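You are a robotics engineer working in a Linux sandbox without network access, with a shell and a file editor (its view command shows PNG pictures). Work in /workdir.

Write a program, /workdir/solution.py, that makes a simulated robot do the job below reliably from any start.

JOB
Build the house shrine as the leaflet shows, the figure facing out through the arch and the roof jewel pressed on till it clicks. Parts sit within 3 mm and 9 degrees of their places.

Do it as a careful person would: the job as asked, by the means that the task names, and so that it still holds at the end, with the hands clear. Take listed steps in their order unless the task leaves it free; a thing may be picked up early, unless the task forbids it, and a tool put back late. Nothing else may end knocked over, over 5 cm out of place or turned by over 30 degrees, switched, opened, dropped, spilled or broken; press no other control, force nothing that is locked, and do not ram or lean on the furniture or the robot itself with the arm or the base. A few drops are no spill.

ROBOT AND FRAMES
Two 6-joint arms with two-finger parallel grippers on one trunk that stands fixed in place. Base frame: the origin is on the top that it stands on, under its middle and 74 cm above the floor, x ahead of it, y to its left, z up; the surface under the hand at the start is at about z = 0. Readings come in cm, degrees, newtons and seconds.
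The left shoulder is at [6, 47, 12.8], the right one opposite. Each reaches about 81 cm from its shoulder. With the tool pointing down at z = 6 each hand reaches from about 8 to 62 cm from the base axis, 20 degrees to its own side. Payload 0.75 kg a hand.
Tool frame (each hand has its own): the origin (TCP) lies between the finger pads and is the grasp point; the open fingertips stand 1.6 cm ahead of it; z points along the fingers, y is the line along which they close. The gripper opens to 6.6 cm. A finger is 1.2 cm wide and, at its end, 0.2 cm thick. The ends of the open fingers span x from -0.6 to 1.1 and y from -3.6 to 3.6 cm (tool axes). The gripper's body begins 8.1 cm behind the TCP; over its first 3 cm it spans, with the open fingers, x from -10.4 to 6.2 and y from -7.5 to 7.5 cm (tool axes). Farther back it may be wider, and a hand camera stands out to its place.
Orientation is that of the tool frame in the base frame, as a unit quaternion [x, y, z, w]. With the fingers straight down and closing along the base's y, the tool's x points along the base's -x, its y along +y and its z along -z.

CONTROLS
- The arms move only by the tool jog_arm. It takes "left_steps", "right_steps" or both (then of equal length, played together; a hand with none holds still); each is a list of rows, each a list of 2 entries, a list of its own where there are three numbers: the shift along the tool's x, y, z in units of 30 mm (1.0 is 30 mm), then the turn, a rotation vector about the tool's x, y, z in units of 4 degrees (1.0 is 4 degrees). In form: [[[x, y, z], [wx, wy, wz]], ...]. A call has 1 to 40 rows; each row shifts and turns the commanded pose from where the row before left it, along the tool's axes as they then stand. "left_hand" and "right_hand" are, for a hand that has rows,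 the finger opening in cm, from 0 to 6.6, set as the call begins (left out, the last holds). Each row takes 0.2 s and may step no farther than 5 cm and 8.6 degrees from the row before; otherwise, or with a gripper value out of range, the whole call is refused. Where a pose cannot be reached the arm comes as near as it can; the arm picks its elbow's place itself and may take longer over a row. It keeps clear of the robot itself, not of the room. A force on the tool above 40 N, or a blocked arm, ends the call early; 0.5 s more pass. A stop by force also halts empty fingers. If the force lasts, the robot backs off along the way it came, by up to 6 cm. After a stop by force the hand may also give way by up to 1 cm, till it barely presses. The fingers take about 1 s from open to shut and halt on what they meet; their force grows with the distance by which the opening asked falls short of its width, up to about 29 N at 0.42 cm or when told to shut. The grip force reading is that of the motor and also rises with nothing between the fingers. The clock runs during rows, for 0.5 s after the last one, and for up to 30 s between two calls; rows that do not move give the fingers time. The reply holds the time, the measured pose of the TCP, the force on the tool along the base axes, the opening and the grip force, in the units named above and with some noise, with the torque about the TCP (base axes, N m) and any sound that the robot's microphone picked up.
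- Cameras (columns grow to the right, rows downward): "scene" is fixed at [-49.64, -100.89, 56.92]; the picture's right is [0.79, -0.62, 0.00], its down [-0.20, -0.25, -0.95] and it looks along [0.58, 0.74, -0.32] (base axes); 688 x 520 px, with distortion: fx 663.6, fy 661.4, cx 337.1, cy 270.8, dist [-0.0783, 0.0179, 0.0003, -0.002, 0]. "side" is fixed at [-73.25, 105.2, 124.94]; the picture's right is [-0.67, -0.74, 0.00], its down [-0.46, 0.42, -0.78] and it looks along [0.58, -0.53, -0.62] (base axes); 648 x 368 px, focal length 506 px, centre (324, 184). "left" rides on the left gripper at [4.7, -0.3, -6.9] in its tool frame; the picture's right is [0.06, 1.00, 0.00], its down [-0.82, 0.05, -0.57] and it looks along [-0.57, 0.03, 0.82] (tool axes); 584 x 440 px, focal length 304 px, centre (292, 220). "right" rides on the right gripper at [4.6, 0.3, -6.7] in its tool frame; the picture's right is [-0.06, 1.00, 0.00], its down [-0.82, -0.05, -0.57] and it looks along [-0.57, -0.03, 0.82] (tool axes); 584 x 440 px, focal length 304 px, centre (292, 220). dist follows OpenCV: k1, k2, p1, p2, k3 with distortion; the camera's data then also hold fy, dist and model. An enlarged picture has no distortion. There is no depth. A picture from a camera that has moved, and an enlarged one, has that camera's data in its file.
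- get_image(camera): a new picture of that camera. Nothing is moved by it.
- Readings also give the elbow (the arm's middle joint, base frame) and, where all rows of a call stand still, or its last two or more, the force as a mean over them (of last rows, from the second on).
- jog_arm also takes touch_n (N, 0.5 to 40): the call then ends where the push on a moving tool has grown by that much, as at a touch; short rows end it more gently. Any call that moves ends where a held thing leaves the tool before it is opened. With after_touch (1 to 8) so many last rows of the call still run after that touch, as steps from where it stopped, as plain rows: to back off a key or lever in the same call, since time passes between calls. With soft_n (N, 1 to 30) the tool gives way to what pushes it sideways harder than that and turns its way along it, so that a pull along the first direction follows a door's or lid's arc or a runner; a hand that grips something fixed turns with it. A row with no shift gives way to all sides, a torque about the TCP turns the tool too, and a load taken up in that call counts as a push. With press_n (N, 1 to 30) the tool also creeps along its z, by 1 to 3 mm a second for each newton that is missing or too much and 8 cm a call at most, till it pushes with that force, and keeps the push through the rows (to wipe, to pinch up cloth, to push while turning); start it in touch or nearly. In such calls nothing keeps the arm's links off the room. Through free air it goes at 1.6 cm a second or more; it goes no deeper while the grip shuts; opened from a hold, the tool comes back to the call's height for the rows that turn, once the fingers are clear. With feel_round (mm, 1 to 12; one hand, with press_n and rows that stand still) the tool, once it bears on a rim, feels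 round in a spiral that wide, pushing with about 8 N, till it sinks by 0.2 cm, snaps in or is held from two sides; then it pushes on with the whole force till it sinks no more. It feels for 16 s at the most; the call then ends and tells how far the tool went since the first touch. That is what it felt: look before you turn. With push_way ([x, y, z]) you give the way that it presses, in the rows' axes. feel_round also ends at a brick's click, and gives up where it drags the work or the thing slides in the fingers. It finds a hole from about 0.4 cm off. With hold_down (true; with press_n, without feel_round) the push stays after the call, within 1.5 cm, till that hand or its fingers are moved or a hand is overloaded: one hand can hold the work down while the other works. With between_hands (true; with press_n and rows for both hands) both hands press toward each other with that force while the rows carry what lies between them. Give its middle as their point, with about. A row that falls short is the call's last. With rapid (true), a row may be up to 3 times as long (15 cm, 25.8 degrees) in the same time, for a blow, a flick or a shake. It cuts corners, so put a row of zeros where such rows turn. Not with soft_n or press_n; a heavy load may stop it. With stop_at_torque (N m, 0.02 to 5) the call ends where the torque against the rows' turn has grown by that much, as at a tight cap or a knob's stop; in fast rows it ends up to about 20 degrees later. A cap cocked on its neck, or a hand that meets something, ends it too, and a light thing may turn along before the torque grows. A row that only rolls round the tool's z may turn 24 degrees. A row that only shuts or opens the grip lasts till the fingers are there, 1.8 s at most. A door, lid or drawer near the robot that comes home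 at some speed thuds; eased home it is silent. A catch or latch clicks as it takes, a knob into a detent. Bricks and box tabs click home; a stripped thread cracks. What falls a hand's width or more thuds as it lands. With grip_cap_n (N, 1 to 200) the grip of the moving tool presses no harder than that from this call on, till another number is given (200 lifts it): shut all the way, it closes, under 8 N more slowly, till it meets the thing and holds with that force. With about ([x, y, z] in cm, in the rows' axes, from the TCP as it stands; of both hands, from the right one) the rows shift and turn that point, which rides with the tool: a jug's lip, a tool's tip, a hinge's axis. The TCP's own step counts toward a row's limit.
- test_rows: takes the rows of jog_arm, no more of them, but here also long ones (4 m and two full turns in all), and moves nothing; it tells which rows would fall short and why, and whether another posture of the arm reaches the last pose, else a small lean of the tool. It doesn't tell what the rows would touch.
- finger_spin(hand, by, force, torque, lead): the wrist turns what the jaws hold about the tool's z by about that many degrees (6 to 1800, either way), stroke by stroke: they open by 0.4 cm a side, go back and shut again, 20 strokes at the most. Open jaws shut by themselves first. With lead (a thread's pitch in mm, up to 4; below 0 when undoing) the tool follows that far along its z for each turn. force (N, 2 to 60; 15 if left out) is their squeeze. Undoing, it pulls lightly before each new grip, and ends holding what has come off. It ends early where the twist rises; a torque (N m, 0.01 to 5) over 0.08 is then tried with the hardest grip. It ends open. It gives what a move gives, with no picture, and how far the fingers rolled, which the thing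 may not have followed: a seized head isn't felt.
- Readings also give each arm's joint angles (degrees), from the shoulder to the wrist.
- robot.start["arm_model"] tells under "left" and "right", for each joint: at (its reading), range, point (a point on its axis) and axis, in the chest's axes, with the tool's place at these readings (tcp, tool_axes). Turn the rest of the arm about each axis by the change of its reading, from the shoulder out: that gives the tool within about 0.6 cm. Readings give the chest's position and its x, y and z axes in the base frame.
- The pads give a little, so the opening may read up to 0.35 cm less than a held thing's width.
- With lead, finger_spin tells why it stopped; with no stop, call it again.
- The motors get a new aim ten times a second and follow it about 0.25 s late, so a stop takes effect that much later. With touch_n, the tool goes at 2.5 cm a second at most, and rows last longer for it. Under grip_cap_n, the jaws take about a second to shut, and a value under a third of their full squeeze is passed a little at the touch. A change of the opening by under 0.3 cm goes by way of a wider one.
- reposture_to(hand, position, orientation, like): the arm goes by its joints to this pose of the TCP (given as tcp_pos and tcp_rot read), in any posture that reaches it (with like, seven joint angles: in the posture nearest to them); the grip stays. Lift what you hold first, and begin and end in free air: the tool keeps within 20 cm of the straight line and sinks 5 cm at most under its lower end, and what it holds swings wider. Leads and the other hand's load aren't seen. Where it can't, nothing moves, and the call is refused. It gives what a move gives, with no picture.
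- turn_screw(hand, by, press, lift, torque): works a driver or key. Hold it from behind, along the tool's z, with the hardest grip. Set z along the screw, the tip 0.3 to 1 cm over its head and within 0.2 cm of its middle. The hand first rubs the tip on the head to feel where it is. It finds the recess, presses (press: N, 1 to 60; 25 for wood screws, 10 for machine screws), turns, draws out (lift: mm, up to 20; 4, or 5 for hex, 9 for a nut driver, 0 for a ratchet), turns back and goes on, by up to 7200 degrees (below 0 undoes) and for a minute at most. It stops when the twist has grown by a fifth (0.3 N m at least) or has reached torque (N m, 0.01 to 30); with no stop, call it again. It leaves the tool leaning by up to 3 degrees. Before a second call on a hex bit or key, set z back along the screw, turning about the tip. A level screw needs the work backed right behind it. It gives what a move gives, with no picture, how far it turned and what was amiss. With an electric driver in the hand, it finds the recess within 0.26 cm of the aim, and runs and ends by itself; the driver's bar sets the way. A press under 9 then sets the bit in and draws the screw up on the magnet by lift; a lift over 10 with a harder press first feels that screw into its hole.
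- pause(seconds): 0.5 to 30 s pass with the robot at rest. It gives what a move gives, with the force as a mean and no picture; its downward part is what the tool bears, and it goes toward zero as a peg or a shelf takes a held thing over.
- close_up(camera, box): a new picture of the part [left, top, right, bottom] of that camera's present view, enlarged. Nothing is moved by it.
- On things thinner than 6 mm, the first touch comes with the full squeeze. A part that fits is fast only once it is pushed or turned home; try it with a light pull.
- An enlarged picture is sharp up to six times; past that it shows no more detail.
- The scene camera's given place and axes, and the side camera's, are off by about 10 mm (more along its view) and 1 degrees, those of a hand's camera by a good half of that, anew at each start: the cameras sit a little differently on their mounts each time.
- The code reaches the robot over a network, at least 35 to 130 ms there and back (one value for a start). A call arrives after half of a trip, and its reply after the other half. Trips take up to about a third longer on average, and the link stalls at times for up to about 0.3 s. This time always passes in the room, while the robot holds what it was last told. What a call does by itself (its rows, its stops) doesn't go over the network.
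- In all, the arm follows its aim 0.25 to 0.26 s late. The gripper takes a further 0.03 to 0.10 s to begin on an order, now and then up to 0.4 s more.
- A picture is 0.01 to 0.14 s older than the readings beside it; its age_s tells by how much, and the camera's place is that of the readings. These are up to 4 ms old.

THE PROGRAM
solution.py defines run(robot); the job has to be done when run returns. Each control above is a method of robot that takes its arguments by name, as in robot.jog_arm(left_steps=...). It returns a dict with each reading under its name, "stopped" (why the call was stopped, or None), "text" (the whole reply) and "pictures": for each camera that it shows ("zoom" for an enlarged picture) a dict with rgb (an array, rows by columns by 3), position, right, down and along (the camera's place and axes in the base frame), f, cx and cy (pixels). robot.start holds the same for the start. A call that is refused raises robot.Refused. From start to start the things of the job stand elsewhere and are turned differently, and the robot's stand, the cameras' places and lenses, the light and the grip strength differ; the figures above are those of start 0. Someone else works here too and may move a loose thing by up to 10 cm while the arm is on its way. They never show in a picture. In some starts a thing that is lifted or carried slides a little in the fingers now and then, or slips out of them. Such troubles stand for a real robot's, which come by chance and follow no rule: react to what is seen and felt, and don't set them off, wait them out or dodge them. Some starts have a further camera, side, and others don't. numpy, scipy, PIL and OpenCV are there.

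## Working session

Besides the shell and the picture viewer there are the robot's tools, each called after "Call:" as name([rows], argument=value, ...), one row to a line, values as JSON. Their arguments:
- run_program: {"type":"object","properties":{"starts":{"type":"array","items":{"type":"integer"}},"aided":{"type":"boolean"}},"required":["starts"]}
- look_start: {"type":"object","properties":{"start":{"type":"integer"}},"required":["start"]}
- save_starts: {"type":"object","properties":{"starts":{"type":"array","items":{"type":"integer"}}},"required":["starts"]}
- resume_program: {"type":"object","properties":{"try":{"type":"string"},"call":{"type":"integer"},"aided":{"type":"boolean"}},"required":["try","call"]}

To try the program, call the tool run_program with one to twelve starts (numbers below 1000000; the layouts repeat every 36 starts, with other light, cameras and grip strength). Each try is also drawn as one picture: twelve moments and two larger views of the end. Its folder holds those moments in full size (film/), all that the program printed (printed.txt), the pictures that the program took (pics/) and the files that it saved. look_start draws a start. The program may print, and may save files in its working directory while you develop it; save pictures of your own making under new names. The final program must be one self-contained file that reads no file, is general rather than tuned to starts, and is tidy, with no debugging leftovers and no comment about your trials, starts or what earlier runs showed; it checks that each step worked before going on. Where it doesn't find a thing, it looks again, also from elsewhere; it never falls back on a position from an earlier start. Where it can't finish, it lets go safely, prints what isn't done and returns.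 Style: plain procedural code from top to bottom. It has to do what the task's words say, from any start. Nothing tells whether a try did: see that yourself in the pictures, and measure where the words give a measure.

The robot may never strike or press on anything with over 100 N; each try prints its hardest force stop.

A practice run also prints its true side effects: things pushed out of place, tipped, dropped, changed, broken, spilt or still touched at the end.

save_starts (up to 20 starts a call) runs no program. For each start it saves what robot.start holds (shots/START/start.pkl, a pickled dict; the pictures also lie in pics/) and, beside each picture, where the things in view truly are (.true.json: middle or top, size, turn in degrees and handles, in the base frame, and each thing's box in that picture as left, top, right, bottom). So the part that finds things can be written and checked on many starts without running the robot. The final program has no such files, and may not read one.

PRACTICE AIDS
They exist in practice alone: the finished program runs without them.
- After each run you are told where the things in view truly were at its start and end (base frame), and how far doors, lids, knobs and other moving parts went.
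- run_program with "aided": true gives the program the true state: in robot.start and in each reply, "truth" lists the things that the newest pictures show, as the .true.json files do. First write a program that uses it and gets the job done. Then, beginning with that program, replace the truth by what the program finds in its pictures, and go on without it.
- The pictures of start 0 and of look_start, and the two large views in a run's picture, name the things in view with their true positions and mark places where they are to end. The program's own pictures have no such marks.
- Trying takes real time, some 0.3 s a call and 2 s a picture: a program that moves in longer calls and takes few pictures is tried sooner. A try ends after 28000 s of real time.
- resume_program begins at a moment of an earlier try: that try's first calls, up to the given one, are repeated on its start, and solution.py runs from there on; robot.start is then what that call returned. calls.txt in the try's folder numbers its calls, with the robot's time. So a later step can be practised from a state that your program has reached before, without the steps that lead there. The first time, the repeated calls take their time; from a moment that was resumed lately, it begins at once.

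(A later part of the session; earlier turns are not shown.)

```bash
cd /workdir; cat src/a_geom.py src/b_kin.py src/c_vision.py src/d_models.py
```

```text
import numpy as np
import cv2
from scipy.sparse.csgraph import dijkstra
from scipy.spatial import ConvexHull
from scipy.spatial.distance import cdist
from scipy.spatial.transform import Rotation


# ---------------------------------------------------------------- poses (4x4, cm)

def pose(p=(0, 0, 0), R=None):
    T = np.eye(4)
    T[:3, 3] = p
    if R is not None:
        T[:3, :3] = R
    return T


def rot(axis, degrees):
    return Rotation.from_euler(axis, degrees, degrees=True).as_matrix()


def from_vec(v):
    return cv2.Rodrigues(np.asarray(v, float))[0]


def to_vec(R):
    return Rotation.from_matrix(R).as_rotvec()


def flat(x, y, z=0.0, yaw=0.0):
    return pose((x, y, z), rot('z', yaw))


def inv(T):
    return pose(-T[:3, :3].T @ T[:3, 3], T[:3, :3].T)


def apply(T, points):
    return np.asarray(points, float) @ T[:3, :3].T + T[:3, 3]


def nudge(T, step):
    """The pose shifted by step[:3] and turned about its origin by step[3:] (outer axes)."""
    return pose(T[:3, 3] + step[:3], from_vec(step[3:]) @ T[:3, :3])


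def moved(T, shift):
    return pose(T[:3, 3] + shift, T[:3, :3])


def raised(T, height):
    return moved(T, (0, 0, height))


def between(A, B):
    """The step that nudges A onto B."""
    return np.r_[B[:3, 3] - A[:3, 3], to_vec(B[:3, :3] @ A[:3, :3].T)]


def yaw_of(T):
    return np.degrees(np.arctan2(T[1, 0] - T[0, 1], T[0, 0] + T[1, 1]))


def lean_of(T):
    return np.degrees(np.arccos(np.clip(T[2, 2], -1, 1)))


def wrap(degrees, period=360.0):
    return (degrees + period / 2) % period - period / 2


def unit(v):
    v = np.asarray(v, float)
    return v / (np.linalg.norm(v, axis=-1, keepdims=True) + 1e-12)


def norm(v):
    return float(np.linalg.norm(v))


# ---------------------------------------------------------------- convex solids

def solid(points, stuff, creases=True):
    """A convex piece of one material: its planes, and its edges with the faces beside them."""
    points = np.asarray(points, float)
    hull = ConvexHull(points)
    planes, face = np.unique(np.round(hull.equations, 5) + 0.0, axis=0, return_inverse=True)
    face = face.ravel()
    edges = []
    for i, triangle in enumerate(hull.simplices):
        for k, j in enumerate(hull.neighbors[i]):
            if i < j and planes[face[i], :3] @ planes[face[j], :3] < 0.9999:
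                edges.append((triangle[(k + 1) % 3], triangle[(k + 2) % 3], face[i], face[j]))
    edges = np.array(edges)
    bend = np.sum(planes[edges[:, 2], :3] * planes[edges[:, 3], :3], axis=1)
    return dict(points=points, planes=planes, edges=edges, stuff=stuff, sharp=(bend < 0.6) & creases)


def stack(levels, stuff, x=0.0, y=0.0, creases=True):
    """A rectangular piece from its (half width, half depth, height) levels."""
    return solid([(x + i * a, y + j * b, z) for a, b, z in levels for i in (-1, 1) for j in (-1, 1)], stuff, creases)


def box(a, b, z0, z1, stuff, x=0.0, y=0.0, creases=True):
    return stack([(a, b, z0), (a, b, z1)], stuff, x, y, creases)


def turned(profile, stuff, x=0.0, y=0.0, squash=1.0, creases=False):
    """A round piece from its (radius, height) profile."""
    angles = np.arange(24) * np.pi / 12
    return solid([(x + r * np.cos(a), y + squash * r * np.sin(a), z) for r, z in profile for a in angles], stuff, creases)


def sheet(outline, half, stuff):
    """A plate in the x-z plane from the right half of its outline."""
    return solid([(i * x, j * half, z) for x, z in outline for i in (-1, 1) for j in (-1, 1)], stuff)


# ---------------------------------------------------------------- arm kinematics (degrees)

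SIDE = dict(left=1.0, right=-1.0)
SHOULDER = {h: np.array([6.0, 47.0 * s, 12.8]) for h, s in SIDE.items()}
UPPER, CRANK, FORE, HAND = 30.0, 5.955, 30.0, 19.98
JOINTS = [0, 1, 3, 4, 5, 6]
LOWEST = np.array([-170, -95, 26, -170, 12, -171.0])
HIGHEST = np.array([170, 66, 165, 170, 122, 171.0])


def turn_y(a):
    c, s = np.cos(a), np.sin(a)
    return np.array([[c, 0, s], [0, 1, 0], [-s, 0, c]])


def turn_z(a):
    c, s = np.cos(a), np.sin(a)
    return np.array([[c, -s, 0], [s, c, 0], [0, 0, 1]])


def chain(h, q):
    """The tool's pose, and each joint's axis and a point on it."""
    a, sign = np.radians(q), -SIDE[h]
    R0 = turn_z(sign * a[0])
    R1 = R0 @ turn_y(a[1])
    R2 = R1 @ turn_y(a[2])
    R3 = R2 @ turn_z(sign * a[3])
    R4 = R3 @ turn_y(a[4])
    elbow = SHOULDER[h] + R1 @ (CRANK, 0, UPPER)
    wrist = elbow + R2[:, 2] * FORE
    axes = np.array([sign * R0[:, 2], R0[:, 1], R0[:, 1], sign * R2[:, 2], R3[:, 1], sign * R4[:, 2]])
    points = np.array([SHOULDER[h], SHOULDER[h], elbow, wrist, wrist, wrist])
    return pose(wrist + R4[:, 2] * HAND, R4 @ turn_z(sign * a[5])), axes, points


def forward(h, q):
    return chain(h, q)[0]


def jacobian(h, q):
    """The tool's shift (cm) and turn (radians) for one degree of each joint."""
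    T, axes, points = chain(h, q)
    return np.radians(np.vstack([np.cross(axes, T[:3, 3] - points).T, axes.T]))


def inverse(h, T):
    """Joint angles for a tool pose; the elbow comes out straight where the pose is too far."""
    w, sign = T[:3, 3] - HAND * T[:3, 2] - SHOULDER[h], -SIDE[h]
    upper = np.hypot(UPPER, CRANK)
    bend = np.arccos(np.clip((w @ w - upper ** 2 - FORE ** 2) / (2 * upper * FORE), -1, 1))
    lift = np.arctan2(np.hypot(w[0], w[1]), w[2]) - np.arctan2(FORE * np.sin(bend), upper + FORE * np.cos(bend))
    waist, crank = np.arctan2(w[1], w[0]), np.arctan2(CRANK, UPPER)
    R = (turn_z(waist) @ turn_y(lift + bend)).T @ T[:3, :3]
    return np.degrees([sign * waist, lift - crank, bend + crank, sign * np.arctan2(R[1, 2], R[0, 2]),
                       np.arccos(np.clip(R[2, 2], -1, 1)), sign * np.arctan2(R[2, 1], -R[2, 0])])


def slack(q):
    """Degrees to the nearest end of the joint ranges that the program uses."""
    return float(np.min(np.minimum(q - LOWEST, HIGHEST - q)))


def aim(yaw, tilt=0.0):
    """Fingers down, the camera facing yaw; tilt swings the fingertips that way."""
    return turn_z(np.radians(yaw)) @ turn_y(np.radians(180.0 - tilt))


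# ---------------------------------------------------------------- fitting models to pictures

COLOURS = dict(table=(125, 122, 116), red=(175, 55, 45), pit=(95, 25, 22), gold=(200, 150, 45), tan=(175, 145, 95),
               brown=(52, 40, 38), robe=(120, 52, 32), slate=(58, 58, 62), black=(32, 30, 30), paper=(200, 196, 190))
STUFFS = list(COLOURS)
KINDS = np.array([3, 0, 0, 1, 1, 2, 0, 2, 2, 3])
OPPONENT = np.array([[0.25, 0.25, 0.25], [1.0, -1.0, 0.0], [0.4, 0.4, -0.8]], np.float32)
SHADES = np.array([COLOURS[s] for s in STUFFS]) @ OPPONENT.T
RECENT = []


def project(view, points):
    c = (np.asarray(points, float) - view['T'][:3, 3]) @ view['T'][:3, :3]
    return c[..., :2] / np.maximum(c[..., 2:], 0.3) * view['f'] + view['c']


def rays(view, pixels):
    d = (np.asarray(pixels, float) - view['c']) / view['f']
    return np.concatenate([d, np.ones(d.shape[:-1] + (1,))], -1) @ view['T'][:3, :3].T


def on_level(view, pixels, z):
    d = rays(view, pixels)
    return view['T'][:3, 3] + d * (z - view['T'][2, 3]) / np.minimum(d[..., 2:], -1e-3)


def cast(view, pixels, scene):
    """What each pixel shows of the scene, a list of (model, pose): depth, entry, material, normal."""
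    d = rays(view, pixels)
    depth, owner = np.full(len(d), 1e3), np.full(len(d), -1)
    stuff, normal = np.zeros(len(d), int), np.zeros((len(d), 3))
    for n, (model, T) in enumerate(scene):
        eye = apply(inv(T), view['T'][:3, 3])
        for piece in model:
            uv = project(view, apply(T, piece['points']))
            near = np.flatnonzero(np.all((pixels >= uv.min(0)) & (pixels <= uv.max(0)), axis=1))
            if not len(near):
                continue
            N = piece['planes'][:, :3]
            rate = d[near] @ T[:3, :3] @ N.T
            t = -(N @ eye + piece['planes'][:, 3]) / np.where(np.abs(rate) < 1e-9, 1e-9, rate)
            entry = np.where(rate < 0, t, -1e9)
            first = entry.max(1)
            hit = (first < np.where(rate >= 0, t, 1e9).min(1)) & (first > 0) & (first < depth[near])
            i = near[hit]
            depth[i], owner[i], stuff[i] = first[hit], n, STUFFS.index(piece['stuff'])
            normal[i] = N[entry.argmax(1)[hit]] @ T[:3, :3].T
    return depth, owner, stuff, normal


def outline(view, model, T, others=(), spacing=5.0):
    """Points along the model's visible edges, with their picture normals and the colour step expected there."""
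    eye = apply(inv(T), view['T'][:3, 3])
    ends, source = [], []
    for n, piece in enumerate(model):
        front = piece['planes'][:, :3] @ eye + piece['planes'][:, 3] > 0
        e = piece['edges']
        e = e[(front[e[:, 2]] != front[e[:, 3]]) | (front[e[:, 2]] & piece['sharp'])]
        ends.append(piece['points'][e[:, :2]])
        source.append(np.c_[np.full(len(e), n), e[:, :2]])
    ends, source = np.concatenate(ends), np.concatenate(source)
    uv = project(view, apply(T, ends))
    length = np.linalg.norm(uv[:, 1] - uv[:, 0], axis=1)
    count = np.diff(np.r_[0, np.round(np.cumsum(np.minimum(length, 1500) / spacing))]).astype(int)
    edge = np.repeat(np.arange(len(ends)), count)
    t = (np.arange(len(edge)) - np.repeat(np.cumsum(count) - count, count) + 0.5) / count[edge]
    points = ends[edge, 0] + t[:, None] * (ends[edge, 1] - ends[edge, 0])
    across = unit(uv[edge, 1] - uv[edge, 0])[:, ::-1] * (1, -1)
    world = apply(T, points)
    at = project(view, world)
    far = (world - view['T'][:3, 3]) @ view['T'][:3, 2]
    keep = np.flatnonzero(np.all((at > 4) & (at < np.array(view['img'].shape[1::-1]) - 5), axis=1) & (far > 1))
    points, across, at, far, edge, t = (a[keep] for a in (points, across, at, far, edge, t))
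    scene = [(model, T)] + list(others)
    depth, owner, stuff, normal = (a.reshape((4, len(at)) + a.shape[1:]) for a in cast(
        view, np.concatenate([at + k * across for k in (-0.4, 0.4, -3, 3)]), scene))
    hidden = (depth[:2] < far - 0.25).any(0) | ((owner > 0) & (depth < far - 0.25)).any(0)
    own = ((owner[:2] == 0) & (np.abs(depth[:2] - far) < 0.6)).any(0)
    differs = (stuff[0] != stuff[1]) | (np.sum(normal[0] * normal[1], axis=1) < 0.7)
    keep = ~hidden & own & differs
    step, kinds = SHADES[stuff[1]] - SHADES[stuff[0]], KINDS[stuff[:2].T]
    return dict(points=points[keep], across=across[keep], step=step[keep], kinds=kinds[keep], source=source[edge][keep], t=t[keep])


def cached(view, key, make):
    """A picture derived from the view; the latest few are kept."""
    if key not in view['layers']:
        view['layers'][key] = make()
        RECENT.append((view['layers'], key))
        if len(RECENT) > 14:
            layers, old = RECENT.pop(0)
            layers.pop(old, None)
    return view['layers'][key]


def layer(view, blur):
    """The picture in opponent colours, smoothed."""
    return cached(view, blur, lambda: cv2.GaussianBlur(view['img'].astype(np.float32) @ OPPONENT.T, (0, 0), blur))


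def sample(image, pixels):
    pixels = (pixels - 0.5).astype(np.float32)
    return cv2.remap(image, pixels[..., 0], pixels[..., 1], cv2.INTER_LINEAR, borderMode=cv2.BORDER_REPLICATE)


def edge_strength(view, marks, at, reach):
    """How much each place along each normal looks like the expected edge, from 0 to 1."""
    stride = max(0.5, reach / 16)
    offsets = np.arange(-reach - stride, reach + 1.5 * stride, stride)
    line = at[:, None] + offsets[None, :, None] * marks['across'][:, None]
    image = layer(view, 0.8 if stride < 1 else 1.5)
    side = marks['across'][:, None, ::-1] * (1.5, -1.5)
    profile = (sample(image, line) + sample(image, line + side) + sample(image, line - side)) / 3
    slope = (profile[:, 2:] - profile[:, :-2]) / (2 * stride) / (profile[:, :, 0].mean(1) + 25)[:, None, None]
    known = np.linalg.norm(marks['step'], axis=1) > 1
    size = np.linalg.norm(slope, axis=2)
    agree = np.einsum('nsk,nk->ns', slope, unit(marks['step'])) / (size + 1e-6)
    raw = size * np.where(known[:, None], np.clip(0.25 + 1.25 * agree, 0.1, 1), 0.7)
    return offsets[1:-1], raw


def match(view, marks, T, reach):
    """For each mark, the offset of the likeliest edge within reach, and a weight."""
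    at = project(view, apply(T, marks['points']))
    offsets, raw = edge_strength(view, marks, at, reach)
    peak = np.zeros(raw.shape, bool)
    peak[:, 1:-1] = (raw[:, 1:-1] >= raw[:, :-2]) & (raw[:, 1:-1] > raw[:, 2:])
    score = peak * raw / (raw + 0.05) * np.exp(-0.5 * (offsets / (0.8 * reach)) ** 2)
    i, k = np.arange(len(at)), np.clip(score.argmax(1), 1, len(offsets) - 2)
    a, b, c = raw[i, k - 1], raw[i, k], raw[i, k + 1]
    offset = offsets[k] + np.clip(0.5 * (a - c) / np.minimum(a - 2 * b + c, -1e-9), -1, 1) * (offsets[1] - offsets[0])
    weight = peak[i, k] * np.clip((b - 0.008) / 0.03, 0, 1)
    return at + offset[:, None] * marks['across'], weight


def pixel_rates(view, points, across, centre):
    """How far points move along their picture normals for a shift of their body and a turn about centre."""
    R = view['T'][:3, :3]
    c = (points - view['T'][:3, 3]) @ R
    g = np.c_[across, -np.sum(across * c[:, :2], axis=1) / c[:, 2]] * (view['f'] / c[:, 2:]) @ R.T
    return np.c_[g, np.cross(points - centre, g)]


def spread(shift, turn, axes=None):
    """The information matrix of a pose known to so many cm and degrees along and about the axes."""
    A = np.kron(np.eye(2), np.eye(3) if axes is None else axes)
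    sigma = np.r_[np.broadcast_to(shift, 3), np.radians(np.broadcast_to(turn, 3))]
    return A @ np.diag(sigma ** -2.0) @ A.T


def fit(views, model, guess, prior, others=(), reaches=(10, 6, 4, 2.5, 2.5), start=None):
    """Refine a model's pose on the edges of the views. Gives the pose, the share of edges found, and the information."""
    T, H, share = (guess if start is None else start), prior, 0.0
    for reach in reaches:
        found = []
        for view in views:
            marks = outline(view, model, T, list(others) + view['hand'])
            if len(marks['t']) > 5:
                found.append((view, marks) + match(view, marks, T, reach))
        if not found:
            return T, 0.0, prior
        for _ in range(4):
            H, g, good, total = prior.copy(), prior @ between(T, guess), 0.0, 0
            for view, marks, target, weight in found:
                points = apply(T, marks['points'])
                miss = np.sum((target - project(view, points)) * marks['across'], axis=1)
                J = pixel_rates(view, points, marks['across'], T[:3, 3])
                w = weight / (1 + (miss / (0.25 * reach)) ** 2) ** 2 / (1.0 + 0.02 * len(miss))
                H += J.T @ (J * w[:, None])
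                g += J.T @ (w * miss)
                good += np.sum(weight * (np.abs(miss) < 1.5))
                total += len(miss)
            T, share = nudge(T, np.linalg.solve(H, g)), good / total
    return T, share, H


def ramp(x, low, high):
    return np.clip((x - low) / (high - low), 0, 1)


def sharp_tints(view):
    r, g, b = cv2.split(cv2.GaussianBlur(view['img'].astype(np.float32), (0, 0), 0.7) / view['white'])
    warm, sunny = (r - g) / (r + g + 0.25), (g - b) / (g + b + 0.25)
    lit = ramp(r, 0.36, 0.5)
    red = ramp(warm, 0.08, 0.16) * ramp(warm - 0.8 * sunny, -0.02, 0.04) * lit
    yellow = ramp(sunny, 0.05, 0.11) * (lit - red)
    dark = ramp(-(r + g + b) / 3, -0.66, -0.46) * (1 - red - yellow)
    return cv2.merge([red, yellow, dark, 1 - red - yellow - dark])


def tints(view, blur):
    """How reddish, yellowish, dark and plain each pixel is."""
    return cached(view, ('tints', blur), lambda: cv2.GaussianBlur(cached(view, 'tints', lambda: sharp_tints(view)), (0, 0), blur))


def agreement(view, marks, T, steps, width):
    """For each step of the pose, how well the tints on both sides of the outline suit the model."""
    use = np.flatnonzero(marks['kinds'][:, 0] != marks['kinds'][:, 1])
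    use = use[::1 + len(use) // 140]
    if not len(use):
        return np.zeros(len(steps))
    arms = marks['points'][use] @ T[:3, :3].T
    turns = Rotation.from_rotvec(steps[:, 3:]).as_matrix()
    at = project(view, arms @ turns.transpose(0, 2, 1) + (T[:3, 3] + steps[:, :3])[:, None])
    image, across = tints(view, round(width * 0.5, 1)), marks['across'][use] * width
    wanted = np.eye(4)[marks['kinds'][use]] * (1, 1, 1, 0)
    change = sample(image, at + across) - sample(image, at - across)
    inside = np.all((at > 0) & (at < view['img'].shape[1::-1]), axis=2)
    wanted = wanted[:, 1] - wanted[:, 0]
    return np.mean(inside * np.einsum('hnk,nk->hn', change, wanted) / np.abs(wanted).sum(1), axis=1)


def search(views, model, guess, prior, others=(), widths=(6, 4, 2.5, 2)):
    """The pose near the guess whose outline best suits the tints, and how well (about 0 to 1)."""
    dice = np.random.default_rng(0)
    root = np.linalg.cholesky(np.linalg.inv(prior)).T
    steps, T, best = dice.normal(size=(2500, 6)) @ root * 1.2, guess, 0.0
    for n, width in enumerate(widths):
        here = between(guess, T)
        score = np.mean([agreement(v, outline(v, model, T, list(others) + v['hand']), T, steps - here, width)
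                         for v in views], axis=0)
        order = np.argsort(0.004 * np.sum(steps @ prior * steps, axis=1) - score)[:20]
        T, best, elite = nudge(guess, steps[order[0]]), score[order[0]], steps[order]
        steps = np.r_[elite, np.repeat(elite, 40, axis=0) + dice.normal(size=(800, 6)) @ root * 0.35 * 0.55 ** n]
    return T, best


def locate(views, model, guess, prior, others=()):
    """Search, then fit: the pose, the share of its edges found, and the information."""
    start, _ = search(views, model, guess, prior, others)
    return fit(views, model, guess, prior, others, (6, 4, 3, 2.5), start)


# ---------------------------------------------------------------- shapes of the gripper and of the kit

def fingers(gap, whole=True):
    """The fingers in the tool frame; their tapered ends alone, or with the part next to the camera."""
    pieces = []
    for s in (-1, 1):
        ends = [(x, s * (gap / 2 + y), 1.6) for x in (-0.223, 0.77) for y in (0.0, 0.165)]
        ends += [(x, s * (gap / 2 + y), -3.0) for x in (-1.787, 1.721) for y in (0.412, 2.075)]
        pieces.append(solid(ends, 'black', False))
        if whole:
            roots = [(x, s * (gap / 2 + y), z) for x0, x1, y0, y1, z in
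                     ((-1.8, 1.7, 0.4, 2.1, -2.9), (-2.6, 2.45, 0.45, 2.5, -4.2), (-2.6, 2.45, 0.5, 2.9, -5.6))
                     for x in (x0, x1) for y in (y0, y1)]
            pieces.append(solid(roots, 'black', False))
    return pieces


def pit(a, b, z, x=0.0, y=0.0):
    return box(a, b, z - 0.01, z + 0.003, 'pit', x, y)


def peg(a, top, z0, z1, z2, x=0.0, y=0.0):
    return stack([(a, a, z0), (a, a, z1), (top, top, z2)], 'tan', x, y)


def panel(stuff):
    return [sheet([(3.65, 0), (3.95, 0.3), (3.95, 11.5), (3.65, 11.8)], 0.25, stuff)]


DECK = 2.3
CORNERS = [(-1, 1), (1, 1), (-1, -1), (1, -1)]
SHAPES = dict(
    base=[box(7.5, 9.8, 0, 1.05, 'black'), box(7.1, 9.4, 1.05, DECK, 'red'), pit(1.03, 0.28, DECK, 0, 5.7),
          peg(0.47, 0.33, DECK, 3.0, 3.3, 0, 2.7)] + [pit(0.53, 0.53, DECK, 4.5 * i, 3 + 4.5 * j) for i, j in CORNERS]
    + [turned([(r, DECK - 0.01), (r, DECK + 0.003)], 'pit', x, -6.9) for r, x in ((1.25, -5), (1.35, 0), (1.25, 5))],
    halo=[sheet([(1.3, 1.0), (2.2, 2.8), (2.75, 5.2), (2.5, 7.2), (1.6, 9.2), (0.05, 11.2)], 0.3, 'gold'), box(0.97, 0.22, 0, 1.0, 'gold')],
    lotus=[turned([(1.7, 0), (1.85, 0.6)], 'gold'), turned([(2.2, 0.6), (2.2, 1.8)], 'gold', creases=True), peg(0.4, 0.3, 1.8, 2.35, 2.6)],
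    figure=[turned([(1.5, 0), (1.3, 3), (1.5, 4.2), (1.3, 5.3), (0.6, 5.8)], 'robe', squash=0.75), turned([(0.6, 5.7), (0.85, 6.5), (0.3, 7.4)], 'robe')],
    post=[box(0.28, 0.28, 1, 13, 'red', 0.62 * i, 0.62 * j) for i, j in CORNERS]
    + [box(0.45, 0.45, 1, 13, 'pit'), peg(0.35, 0.22, 13, 13.7, 14), peg(0.47, 0.33, 1, 0.3, 0)],
    plain=panel('brown'), lattice=panel('tan'), arch=panel('gold'),
    bowl=[turned([(1.25, 0), (1.25, 0.6)], 'brown'), turned([(1.25, 0.6), (2.0, 1.4), (2.0, 2.6)], 'brown')],
    candlestick=[turned([(1.2, 0), (1.2, 0.8), (0.5, 1.3)], 'brown'), turned([(0.5, 1.3), (0.5, 3.8)], 'brown'),
                 turned([(0.5, 3.8), (0.9, 4.4), (0.9, 4.6)], 'brown'), turned([(0.42, 4.6), (0.42, 6.3), (0.2, 6.4)], 'red')],
    lid=[turned([(1.9, 0.4), (1.6, 1.0), (0.6, 1.5)], 'gold'), turned([(0.45, 1.5), (0.45, 2.5)], 'gold')],
    ceiling=[box(6.2, 6.2, 0, 0.8, 'red'), peg(1.5, 1.3, 0.8, 2.1, 2.4)] + [pit(0.42, 0.42, 0.8, 4.5 * i, 4.5 * j) for i, j in CORNERS],
    roof=[stack([(8, 8, 0), (8, 8, 0.5), (1.6, 1.6, 3.4)], 'slate'), box(1.6, 1.6, 3.2, 5.1, 'gold'), turned([(0.27, 5.1), (0.27, 5.9), (0.18, 6.0)], 'gold')],
    jewel=[turned([(0.65, 0), (0.65, 0.4)], 'gold'), turned([(0.65, 0.4), (0.98, 1.0), (0.98, 1.6), (0.6, 2.3), (0.03, 3.1)], 'gold')],
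    rack=[box(5, 11, 0, 2, 'tan')], holder=[box(2.5, 10, 0, 2, 'tan')], leaflet=[box(0.05, 21.07, 0, 30.1, 'paper')])

# Rough solids for keeping clear: half width, half depth, bottom, top, corner radius.
BLOCKS = dict(
    base=[(7.5, 9.8, 0, DECK, 0)], halo=[(2.75, 0.35, 1, 8.5, 0), (1.4, 0.35, 0, 11.2, 0)], lotus=[(2.2, 2.2, 0, 1.8, 2.2), (0.4, 0.4, 0, 2.6, 0)],
    figure=[(1.6, 1.3, 0, 5.6, 1.1), (0.9, 0.9, 0, 7.4, 0.9)], post=[(0.9, 0.9, 1, 13, 0), (0.4, 0.4, 0, 14, 0)],
    plain=[(3.95, 0.25, 0, 11.8, 0)], lattice=[(3.95, 0.25, 0, 11.8, 0)], arch=[(3.95, 0.25, 0, 11.8, 0)],
    bowl=[(2, 2, 0, 2.6, 2)], candlestick=[(1.2, 1.2, 0, 1.2, 1.2), (0.9, 0.9, 0, 4.6, 0.9), (0.45, 0.45, 0, 6.4, 0.45)],
    lid=[(1.9, 1.9, 0, 1.3, 1.9), (0.5, 0.5, 0, 2.5, 0.5)], ceiling=[(6.2, 6.2, 0, 0.8, 0), (1.5, 1.5, 0, 2.4, 0)],
    roof=[(8.2, 8.2, 0, 1.5, 0), (4, 4, 0, 2.8, 0), (1.6, 1.6, 0, 5.1, 0), (0.3, 0.3, 0, 6, 0.3)], jewel=[(1, 1, 0, 3.1, 1)],
    rack=[(5, 11, 0, 2, 0)], holder=[(2.5, 10, 0, 2, 0)], leaflet=[(0.3, 21.2, 0, 30.2, 0)])
```

```bash
cd /workdir; cat src/e_arm.py src/f_plan.py
```

```text
# ---------------------------------------------------------------- moving the arms and taking pictures

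NOMINAL = {h: SHOULDER[h].copy() for h in SIDE}
BAND = np.array([0.15, 0.6, 0.35, 0.15, 0.25, 0.12])
WIDE = 6.6
ARM = {h: dict(offset=np.zeros(6), held=None, white=None) for h in SIDE}
LINK = dict(robot=None, reply=None)


class Trouble(Exception):
    """A step did not go as planned."""


def other(h):
    return 'right' if h == 'left' else 'left'


def read_pose(reply, h):
    return pose(reply[h + '_tcp_pos'], Rotation.from_quat(reply[h + '_tcp_rot']).as_matrix())


def take_in(reply):
    LINK['reply'] = reply
    for h, arm in ARM.items():
        arm['q'] = inverse(h, moved(read_pose(reply, h), SHOULDER[h] - NOMINAL[h])) + arm['offset']
        arm['gap'] = reply[h + '_finger_gap']
        arm['tool'] = forward(h, arm['q'])


def connect(robot):
    LINK['robot'] = robot
    take_in(robot.start)
    for h, arm in ARM.items():
        picture = robot.start['pictures'][h]
        axes = Rotation.from_matrix(np.c_[picture['right'], picture['down'], picture['along']]).as_matrix()
        arm['mount'] = inv(arm['tool']) @ pose(picture['position'], axes)
        arm['lens'] = dict(f=picture['f'], c=np.array([picture['cx'], picture['cy']]), size=np.array(picture['rgb'].shape[1::-1]))
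        arm['command'] = arm['q'].copy()


def send(h, commands, rest=0, **options):
    """Play joint commands as rows, then rest for some rows. Tells why the arm was stopped, if it was."""
    arm = ARM[h]
    poses = [forward(h, q - arm['offset']) for q in [arm['command']] + list(commands)]
    steps = [inv(a) @ b for a, b in zip(poses, poses[1:])] + [np.eye(4)] * rest
    rows = [[(s[:3, 3] / 3).tolist(), (np.degrees(to_vec(s[:3, :3])) / 4).tolist()] for s in steps]
    for first in range(0, len(rows), 40):
        take_in(LINK['robot'].jog_arm(**{h + '_steps': rows[first:first + 40]}, **options))
        if LINK['reply']['stopped']:
            arm['command'] = arm['q'].copy()
            return LINK['reply']['stopped']
    if len(commands):
        arm['command'] = commands[-1]
    return None


def led(h, path):
    """Commands for a path that run ahead of it by each joint's friction."""
    arm = ARM[h]
    lead, commands = np.clip(arm['command'] - arm['q'], -BAND, BAND), []
    for a, b in zip([arm['q']] + list(path), path):
        lead = np.clip(lead + 4 * (b - a), -BAND, BAND)
        commands.append(b + lead)
    return commands


def paced(h, path, pace):
    """The rows of a path of joint angles, speeding up and slowing down gently; pace is the share of full speed."""
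    path = np.array(path)
    fine = np.concatenate([np.linspace(a, b, 2 + int(np.abs(b - a).max() / 3))[:-1] for a, b in zip(path, path[1:])] + [path[-1:]])
    poses = [forward(h, q) for q in fine]
    steps = np.array([between(a, b) for a, b in zip(poses, poses[1:])])
    cost = np.max([np.linalg.norm(steps[:, :3], axis=1) / 4.0, np.degrees(np.linalg.norm(steps[:, 3:], axis=1)) / 7.2,
                   np.abs(np.diff(fine, axis=0)).max(1) / 9], axis=0) / pace
    along = np.r_[0, np.cumsum(cost)]
    count = int(np.ceil(along[-1])) + 2
    speed = np.minimum(np.minimum(np.arange(1, count + 1), np.arange(count, 0, -1)) / 3, 1)
    at = np.cumsum(speed) / speed.sum() * along[-1]
    return list(np.array([np.interp(at, along, joint) for joint in fine.T]).T)


def follow(h, legs, rest=2, pace=1.0, **options):
    """Run through legs of joint angles in free air, one after another."""
    arm, rows = ARM[h], []
    arm['command'] = arm['q'] + np.clip(arm['command'] - arm['q'], -BAND, BAND)
    for leg in legs:
        rows += paced(h, [rows[-1] if rows else arm['q']] + list(leg), pace)
    stopped = send(h, led(h, rows), rest, **options)
    if stopped:
        raise Trouble('the %s arm was stopped: %s' % (h, stopped))
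    arm['command'] = arm['q'] + np.clip(arm['command'] - arm['q'], -BAND, BAND)


def straight(h, A, B):
    """Joint angles along the straight way from one tool pose to another."""
    step = between(A, B)
    count = 1 + int(max(norm(step[:3]), np.degrees(norm(step[3:])) / 3))
    return [inverse(h, nudge(A, step * (i + 1) / count)) for i in range(count)]


def set_gap(h, gap, rest=4, **options):
    send(h, [], rest, **{h + '_hand': float(np.clip(gap, 0, WIDE))}, **options)


def whiteness(image):
    """The colour of the grey table."""
    a = image[::3, ::3].reshape(-1, 3).astype(np.float32)
    grey = (np.ptp(a, axis=1) < 0.3 * a.mean(1)) & (a.mean(1) > 70) & (a.mean(1) < 200)
    return np.median(a[grey], axis=0) if grey.sum() > 500 else np.float32(COLOURS['table'])


def camera(h, q=None):
    arm = ARM[h]
    return dict(arm['lens'], T=(arm['tool'] if q is None else forward(h, q)) @ arm['mount'])


def look(h, points=None):
    """A picture of the hand's camera, enlarged round the points if there are any."""
    arm, picture = ARM[h], None
    if points is not None:
        size = arm['lens']['size']
        uv = np.clip(project(camera(h), points), 0, size)
        half = size * max(np.max((np.ptp(uv, axis=0) + 16) / size), 0.2) / 2
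        if half[0] < 0.46 * size[0]:
            middle = np.clip((uv.min(0) + uv.max(0)) / 2, half, size - half)
            box_ = [int(round(v)) for v in np.r_[middle - half, middle + half]]
            picture = LINK['robot'].close_up(camera=h, box=box_)['pictures']['zoom']
    if picture is None:
        picture = LINK['robot'].get_image(camera=h)['pictures'][h]
    image = picture['rgb']
    return dict(camera(h), f=picture['f'], c=np.array([picture['cx'], picture['cy']]), img=image, layers={}, arm=h,
                read=arm['q'] - arm['offset'], hand=[(fingers(arm['gap']), arm['tool'])], partner=ARM[other(h)]['q'].copy(),
                white=whiteness(image) if arm['white'] is None else arm['white'])


# ---------------------------------------------------------------- keeping clear of things

THINGS = {}
ROOM = dict(floor=16.5, wall=52.0)
DICE = np.random.default_rng(1)
FINGER_BALLS = [(x, y, z, r) for xs, y, z, r in (
    ((-0.1, 0.65), 0.13, 1.47, 0.13), ((-0.25, 0.27, 0.75), 0.33, 0.7, 0.26), ((-0.45, 0.75), 0.58, -0.3, 0.42), ((-0.7, 0.8), 0.85, -1.5, 0.6),
    ((-1, 1), 1.25, -3, 0.85), ((-1.5, 1.4), 1.5, -4.7, 1.15), ((-1.3, 1.3), 2.0, -6.8, 1.5)) for x in xs]
BODY_BALLS = [(0, y, -10, 2.3) for y in (-5.6, -2.8, 0, 2.8, 5.6)] + [
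    (4.9, 0, -7.8, 1.8), (3.5, 0, -10.5, 2.5), (-4, 0, -12, 2.8), (-7.8, 0, -12.5, 3.4), (0, 0, -13.5, 3.8), (0, 0, -17, 3.4), (0, 0, -20.5, 3.6)]
TRUNK_BALLS = np.array([(-max(z - 10, 0) * 0.4, 0, z, 5.5 if z < 13 else 3.5) for z in range(3, 70, 5)])


def kind_of(name):
    return name.split()[0]


def block_corners(kind):
    return np.array([(i * a, j * b, z) for a, b, z0, z1, _ in BLOCKS[kind] for i, j in CORNERS for z in (z0, z1)])


def frame_points(kind):
    """Points along the edges of a kind's rough solids."""
    points = []
    for a, b, z0, z1, r in BLOCKS[kind]:
        grid = np.stack(np.meshgrid(*[np.linspace(-1, 1, 2 + int(n / 0.7)) for n in (a, b, (z1 - z0) / 2)]), -1).reshape(-1, 3)
        grid = grid[np.sum(np.abs(grid) == 1, axis=1) > 1]
        across = unit(grid[:, :2]) if r else grid[:, :2]
        points.append(np.c_[across * (a, b), z0 + (grid[:, 2] + 1) * (z1 - z0) / 2])
    return np.concatenate(points)


FRAMES = {kind: frame_points(kind) for kind in BLOCKS}


def hand_balls(gap, held=None):
    """Balls (x, y, z, radius) round the gripper and what it holds, in the tool frame."""
    balls = np.array([(x, s * (gap / 2 + y), z, r) for x, y, z, r in FINGER_BALLS for s in (-1, 1)] + BODY_BALLS)
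    if held:
        points = apply(held[1], FRAMES[kind_of(held[0])])
        balls = np.r_[balls, np.c_[points, np.zeros(len(points))]]
    return balls


def arm_balls(h, q, hand):
    """The balls of the hand and of the links, in the base frame."""
    T, _, points = chain(h, q)
    share = np.linspace(0, 1, 7)[:, None]
    upper, fore = points[1] + share * (points[2] - points[1]), points[2] + share[1:-1] * (points[3] - points[2])
    return np.c_[apply(T, hand[:, :3]), hand[:, 3]], np.r_[np.c_[upper, np.full(7, 4.8)], np.c_[fore, (4.2, 4, 3.4, 3.2, 3.2)]]


def obstacles(h, skip=(), things=None, partner=True):
    """What an arm has to avoid: rounded boxes, and balls."""
    frames, sizes = [pose((0, 0, 50))], [(0, 0, 0, 0)]
    for name, T in (THINGS if things is None else things).items():
        if name not in skip:
            for a, b, z0, z1, r in BLOCKS[kind_of(name)]:
                frames.append(inv(T @ pose((0, 0, (z0 + z1) / 2))))
                sizes.append((a, b, (z1 - z0) / 2, r))
    balls = [TRUNK_BALLS] + [[(*SHOULDER[side][:2], z, r)] for side in SIDE for z, r in ((-4, 12), (5, 7.5))]
    if partner:
        mate = ARM[other(h)]
        balls += arm_balls(other(h), mate['q'], hand_balls(mate['gap'], mate['held']))
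    return dict(frames=np.array(frames), sizes=np.array(sizes), balls=np.concatenate(balls))


def box_distance(points, space):
    """The distance of each point from the nearest rounded box."""
    local = np.abs(points @ space['frames'][:, :3, :3].transpose(0, 2, 1) + space['frames'][:, None, :3, 3])
    sizes = space['sizes'][:, None]
    side = local[..., :2] - sizes[..., :2] + sizes[..., 3:]
    side = np.linalg.norm(np.maximum(side, 0), axis=2) + np.minimum(side.max(2), 0) - sizes[..., 3]
    up = local[..., 2] - sizes[..., 2]
    return (np.hypot(np.maximum(side, 0), np.maximum(up, 0)) + np.minimum(np.maximum(side, up), 0)).min(0)


def ball_distance(a, b):
    return (cdist(a[:, :3], b[:, :3]) - a[:, 3:] - b[:, 3]).min()


def clearance(h, q, hand, space, floor=None):
    """The room left round an arm (cm)."""
    front, links = arm_balls(h, q, hand)
    balls = np.r_[front, links[7:]]
    room = min(np.min(box_distance(balls[:, :3], space) - balls[:, 3]), ball_distance(balls, space['balls']),
               ball_distance(front, links[:9]), np.min(ROOM['wall'] - balls[:, 0] - balls[:, 3]))
    height = balls[:, 2] - balls[:, 3]
    if floor is None:
        return min(room, height.min() - ROOM['floor'])
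    return min(room, height[balls[:, 3] > 1].min()) if height[balls[:, 3] > 0].min() > floor else -1.0


def route(h, goal, margin=2.0):
    """Legs of joint angles that take an arm to the goal with room to spare, or None."""
    arm, space = ARM[h], obstacles(h)
    hand, nodes = hand_balls(arm['gap'], arm['held']), [arm['q'], goal]
    ends = [clearance(h, q, hand, space) for q in nodes]

    def roomy(q):
        need = min([margin] + [room - 0.2 + 0.08 * np.abs(q - end).max() for room, end in zip(ends, nodes)])
        return clearance(h, q, hand, space) > need

    def free(i, j):
        count = 2 + int(np.sum(np.abs(nodes[i] - nodes[j]) * (1, 1, 0.8, 0.5, 0.5, 0.2)) / 2.2)
        return all(roomy(q) for q in DICE.permutation(np.linspace(nodes[i], nodes[j], count + 1)[1:-1]))

    known = {}
    for extra in (0, 40, 120, 240):
        for n in range(extra):
            if n % 3:
                share = np.clip(DICE.uniform(-0.3, 1.3), 0, 1)
                q = nodes[0] + share * (goal - nodes[0]) + DICE.normal((0, -8, -3, 0, 0, 0), (12, 12, 14, 15, 18, 15)) * (0.7 + extra / 200)
            else:
                q = inverse(h, moved(forward(h, nodes[n % 2]), DICE.normal((0, 0, 1), 0.55) * DICE.uniform(2, 14)))
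            q = np.clip(q, LOWEST, HIGHEST)
            if roomy(q):
                nodes.append(q)
        scaled = np.array(nodes) * (1, 1, 0.8, 0.6, 0.6, 0.5)
        cost = cdist(scaled, scaled) + 12
        for (i, j), fine in known.items():
            cost[i, j] = cost[j, i] = cost[i, j] if fine else 0
        for _ in range(150):
            total, before = dijkstra(cost, indices=0, return_predecessors=True)
            if np.isinf(total[1]):
                break
            way = [1]
            while way[0]:
                way.insert(0, before[way[0]])
            for i, j in zip(way, way[1:]):
                if (i, j) not in known:
                    known[i, j] = known[j, i] = free(i, j)
                if not known[i, j]:
                    cost[i, j] = cost[j, i] = 0
                    break
            else:
                return [[nodes[i]] for i in way[1:]]
    return None


def go(h, goal, rest=2, then=()):
    """Take an arm round all obstacles to the goal, and on through further legs."""
    legs = route(h, goal)
    if legs is None:
        raise Trouble('no free way for the %s arm' % h)
    follow(h, legs + list(then), rest, 0.8 if ARM[h]['held'] else 1.0)


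def park(h):
    home = inverse(h, pose((22, 33 * SIDE[h], 28), aim(-35 * SIDE[h])))
    if np.abs(home - ARM[h]['q']).max() > 5:
        go(h, home, 0)


def hidden_share(eye, points, space, more_balls):
    """How many of the points a box or a ball hides from the eye."""
    frames, sizes = space['frames'], space['sizes']
    half = sizes[:, None, :3] - sizes[:, None, 3:] * (0.15, 0.15, 0)
    start = points @ frames[:, :3, :3].transpose(0, 2, 1) + frames[:, None, :3, 3]
    way = (eye - points) @ frames[:, :3, :3].transpose(0, 2, 1) + 1e-9
    near, far = (-np.sign(way) * half - start) / way, (np.sign(way) * half - start) / way
    hidden = ((near.max(2) < far.min(2)) & (near.max(2) > 0.01) & (near.max(2) < 1)).any(0)
    balls, way = np.r_[space['balls'], more_balls], eye - points
    arms = balls[:, None, :3] - points
    t = np.clip(np.sum(arms * way, axis=2) / np.sum(way * way, axis=1), 0, 1)
    return np.mean(hidden | (np.linalg.norm(arms - t[..., None] * way, axis=2) < balls[:, 3:]).any(0))


def vantages(h, points, far=(24, 38), rise=(25, 65), skip=(), unlike=(), spare=None):
    """Joint angles from which the hand's camera sees the points, the best first; unlike holds eyes to differ from."""
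    arm, space, sight = ARM[h], obstacles(h), obstacles(h, skip)
    hand, centre, found = hand_balls(arm['gap'], arm['held']), np.mean(points, axis=0), []
    if spare is not None:
        space['balls'] = np.r_[space['balls'], spare]
    for _ in range(2500):
        back = turn_z(DICE.uniform(-np.pi, np.pi)) @ turn_y(-np.radians(DICE.uniform(*rise)))
        R = back @ turn_y(-np.pi / 2) @ turn_z(DICE.uniform(-np.pi, np.pi)) @ turn_z(np.pi / 2) @ turn_y(DICE.uniform(0, 0.4)) @ turn_z(-np.pi / 2)
        eye = centre + back[:, 0] * DICE.uniform(*far)
        T = pose(eye, R) @ inv(arm['mount'])
        q = inverse(h, T)
        if slack(q) < 2 or abs(q[3]) > 100 or clearance(h, q, hand, space) < 2.5:
            continue
        uv = project(camera(h, q), points)
        outside = np.mean(np.any((uv < 10) | (uv > arm['lens']['size'] - 10), axis=1))
        hidden = hidden_share(eye, points, sight, np.c_[apply(T, hand[:28, :3]), hand[:28, 3] * 1.3])
        alike = max([0] + [(unit(eye - centre) @ unit(e - centre)) ** 2 for e in unlike])
        found.append((5 * (hidden + outside) + 3 * alike + np.abs(q - arm['q']).max() / 100, len(found), q))
        if len(found) == 120:
            break
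    return [q for _, _, q in sorted(found)]


def face(h, points, **wishes):
    """Move a hand to where its camera sees the points."""
    for q in vantages(h, points, **wishes)[:4]:
        legs = route(h, q)
        if legs:
            follow(h, legs, 3)
            return
    raise Trouble('the %s hand finds no place to look from' % h)
```

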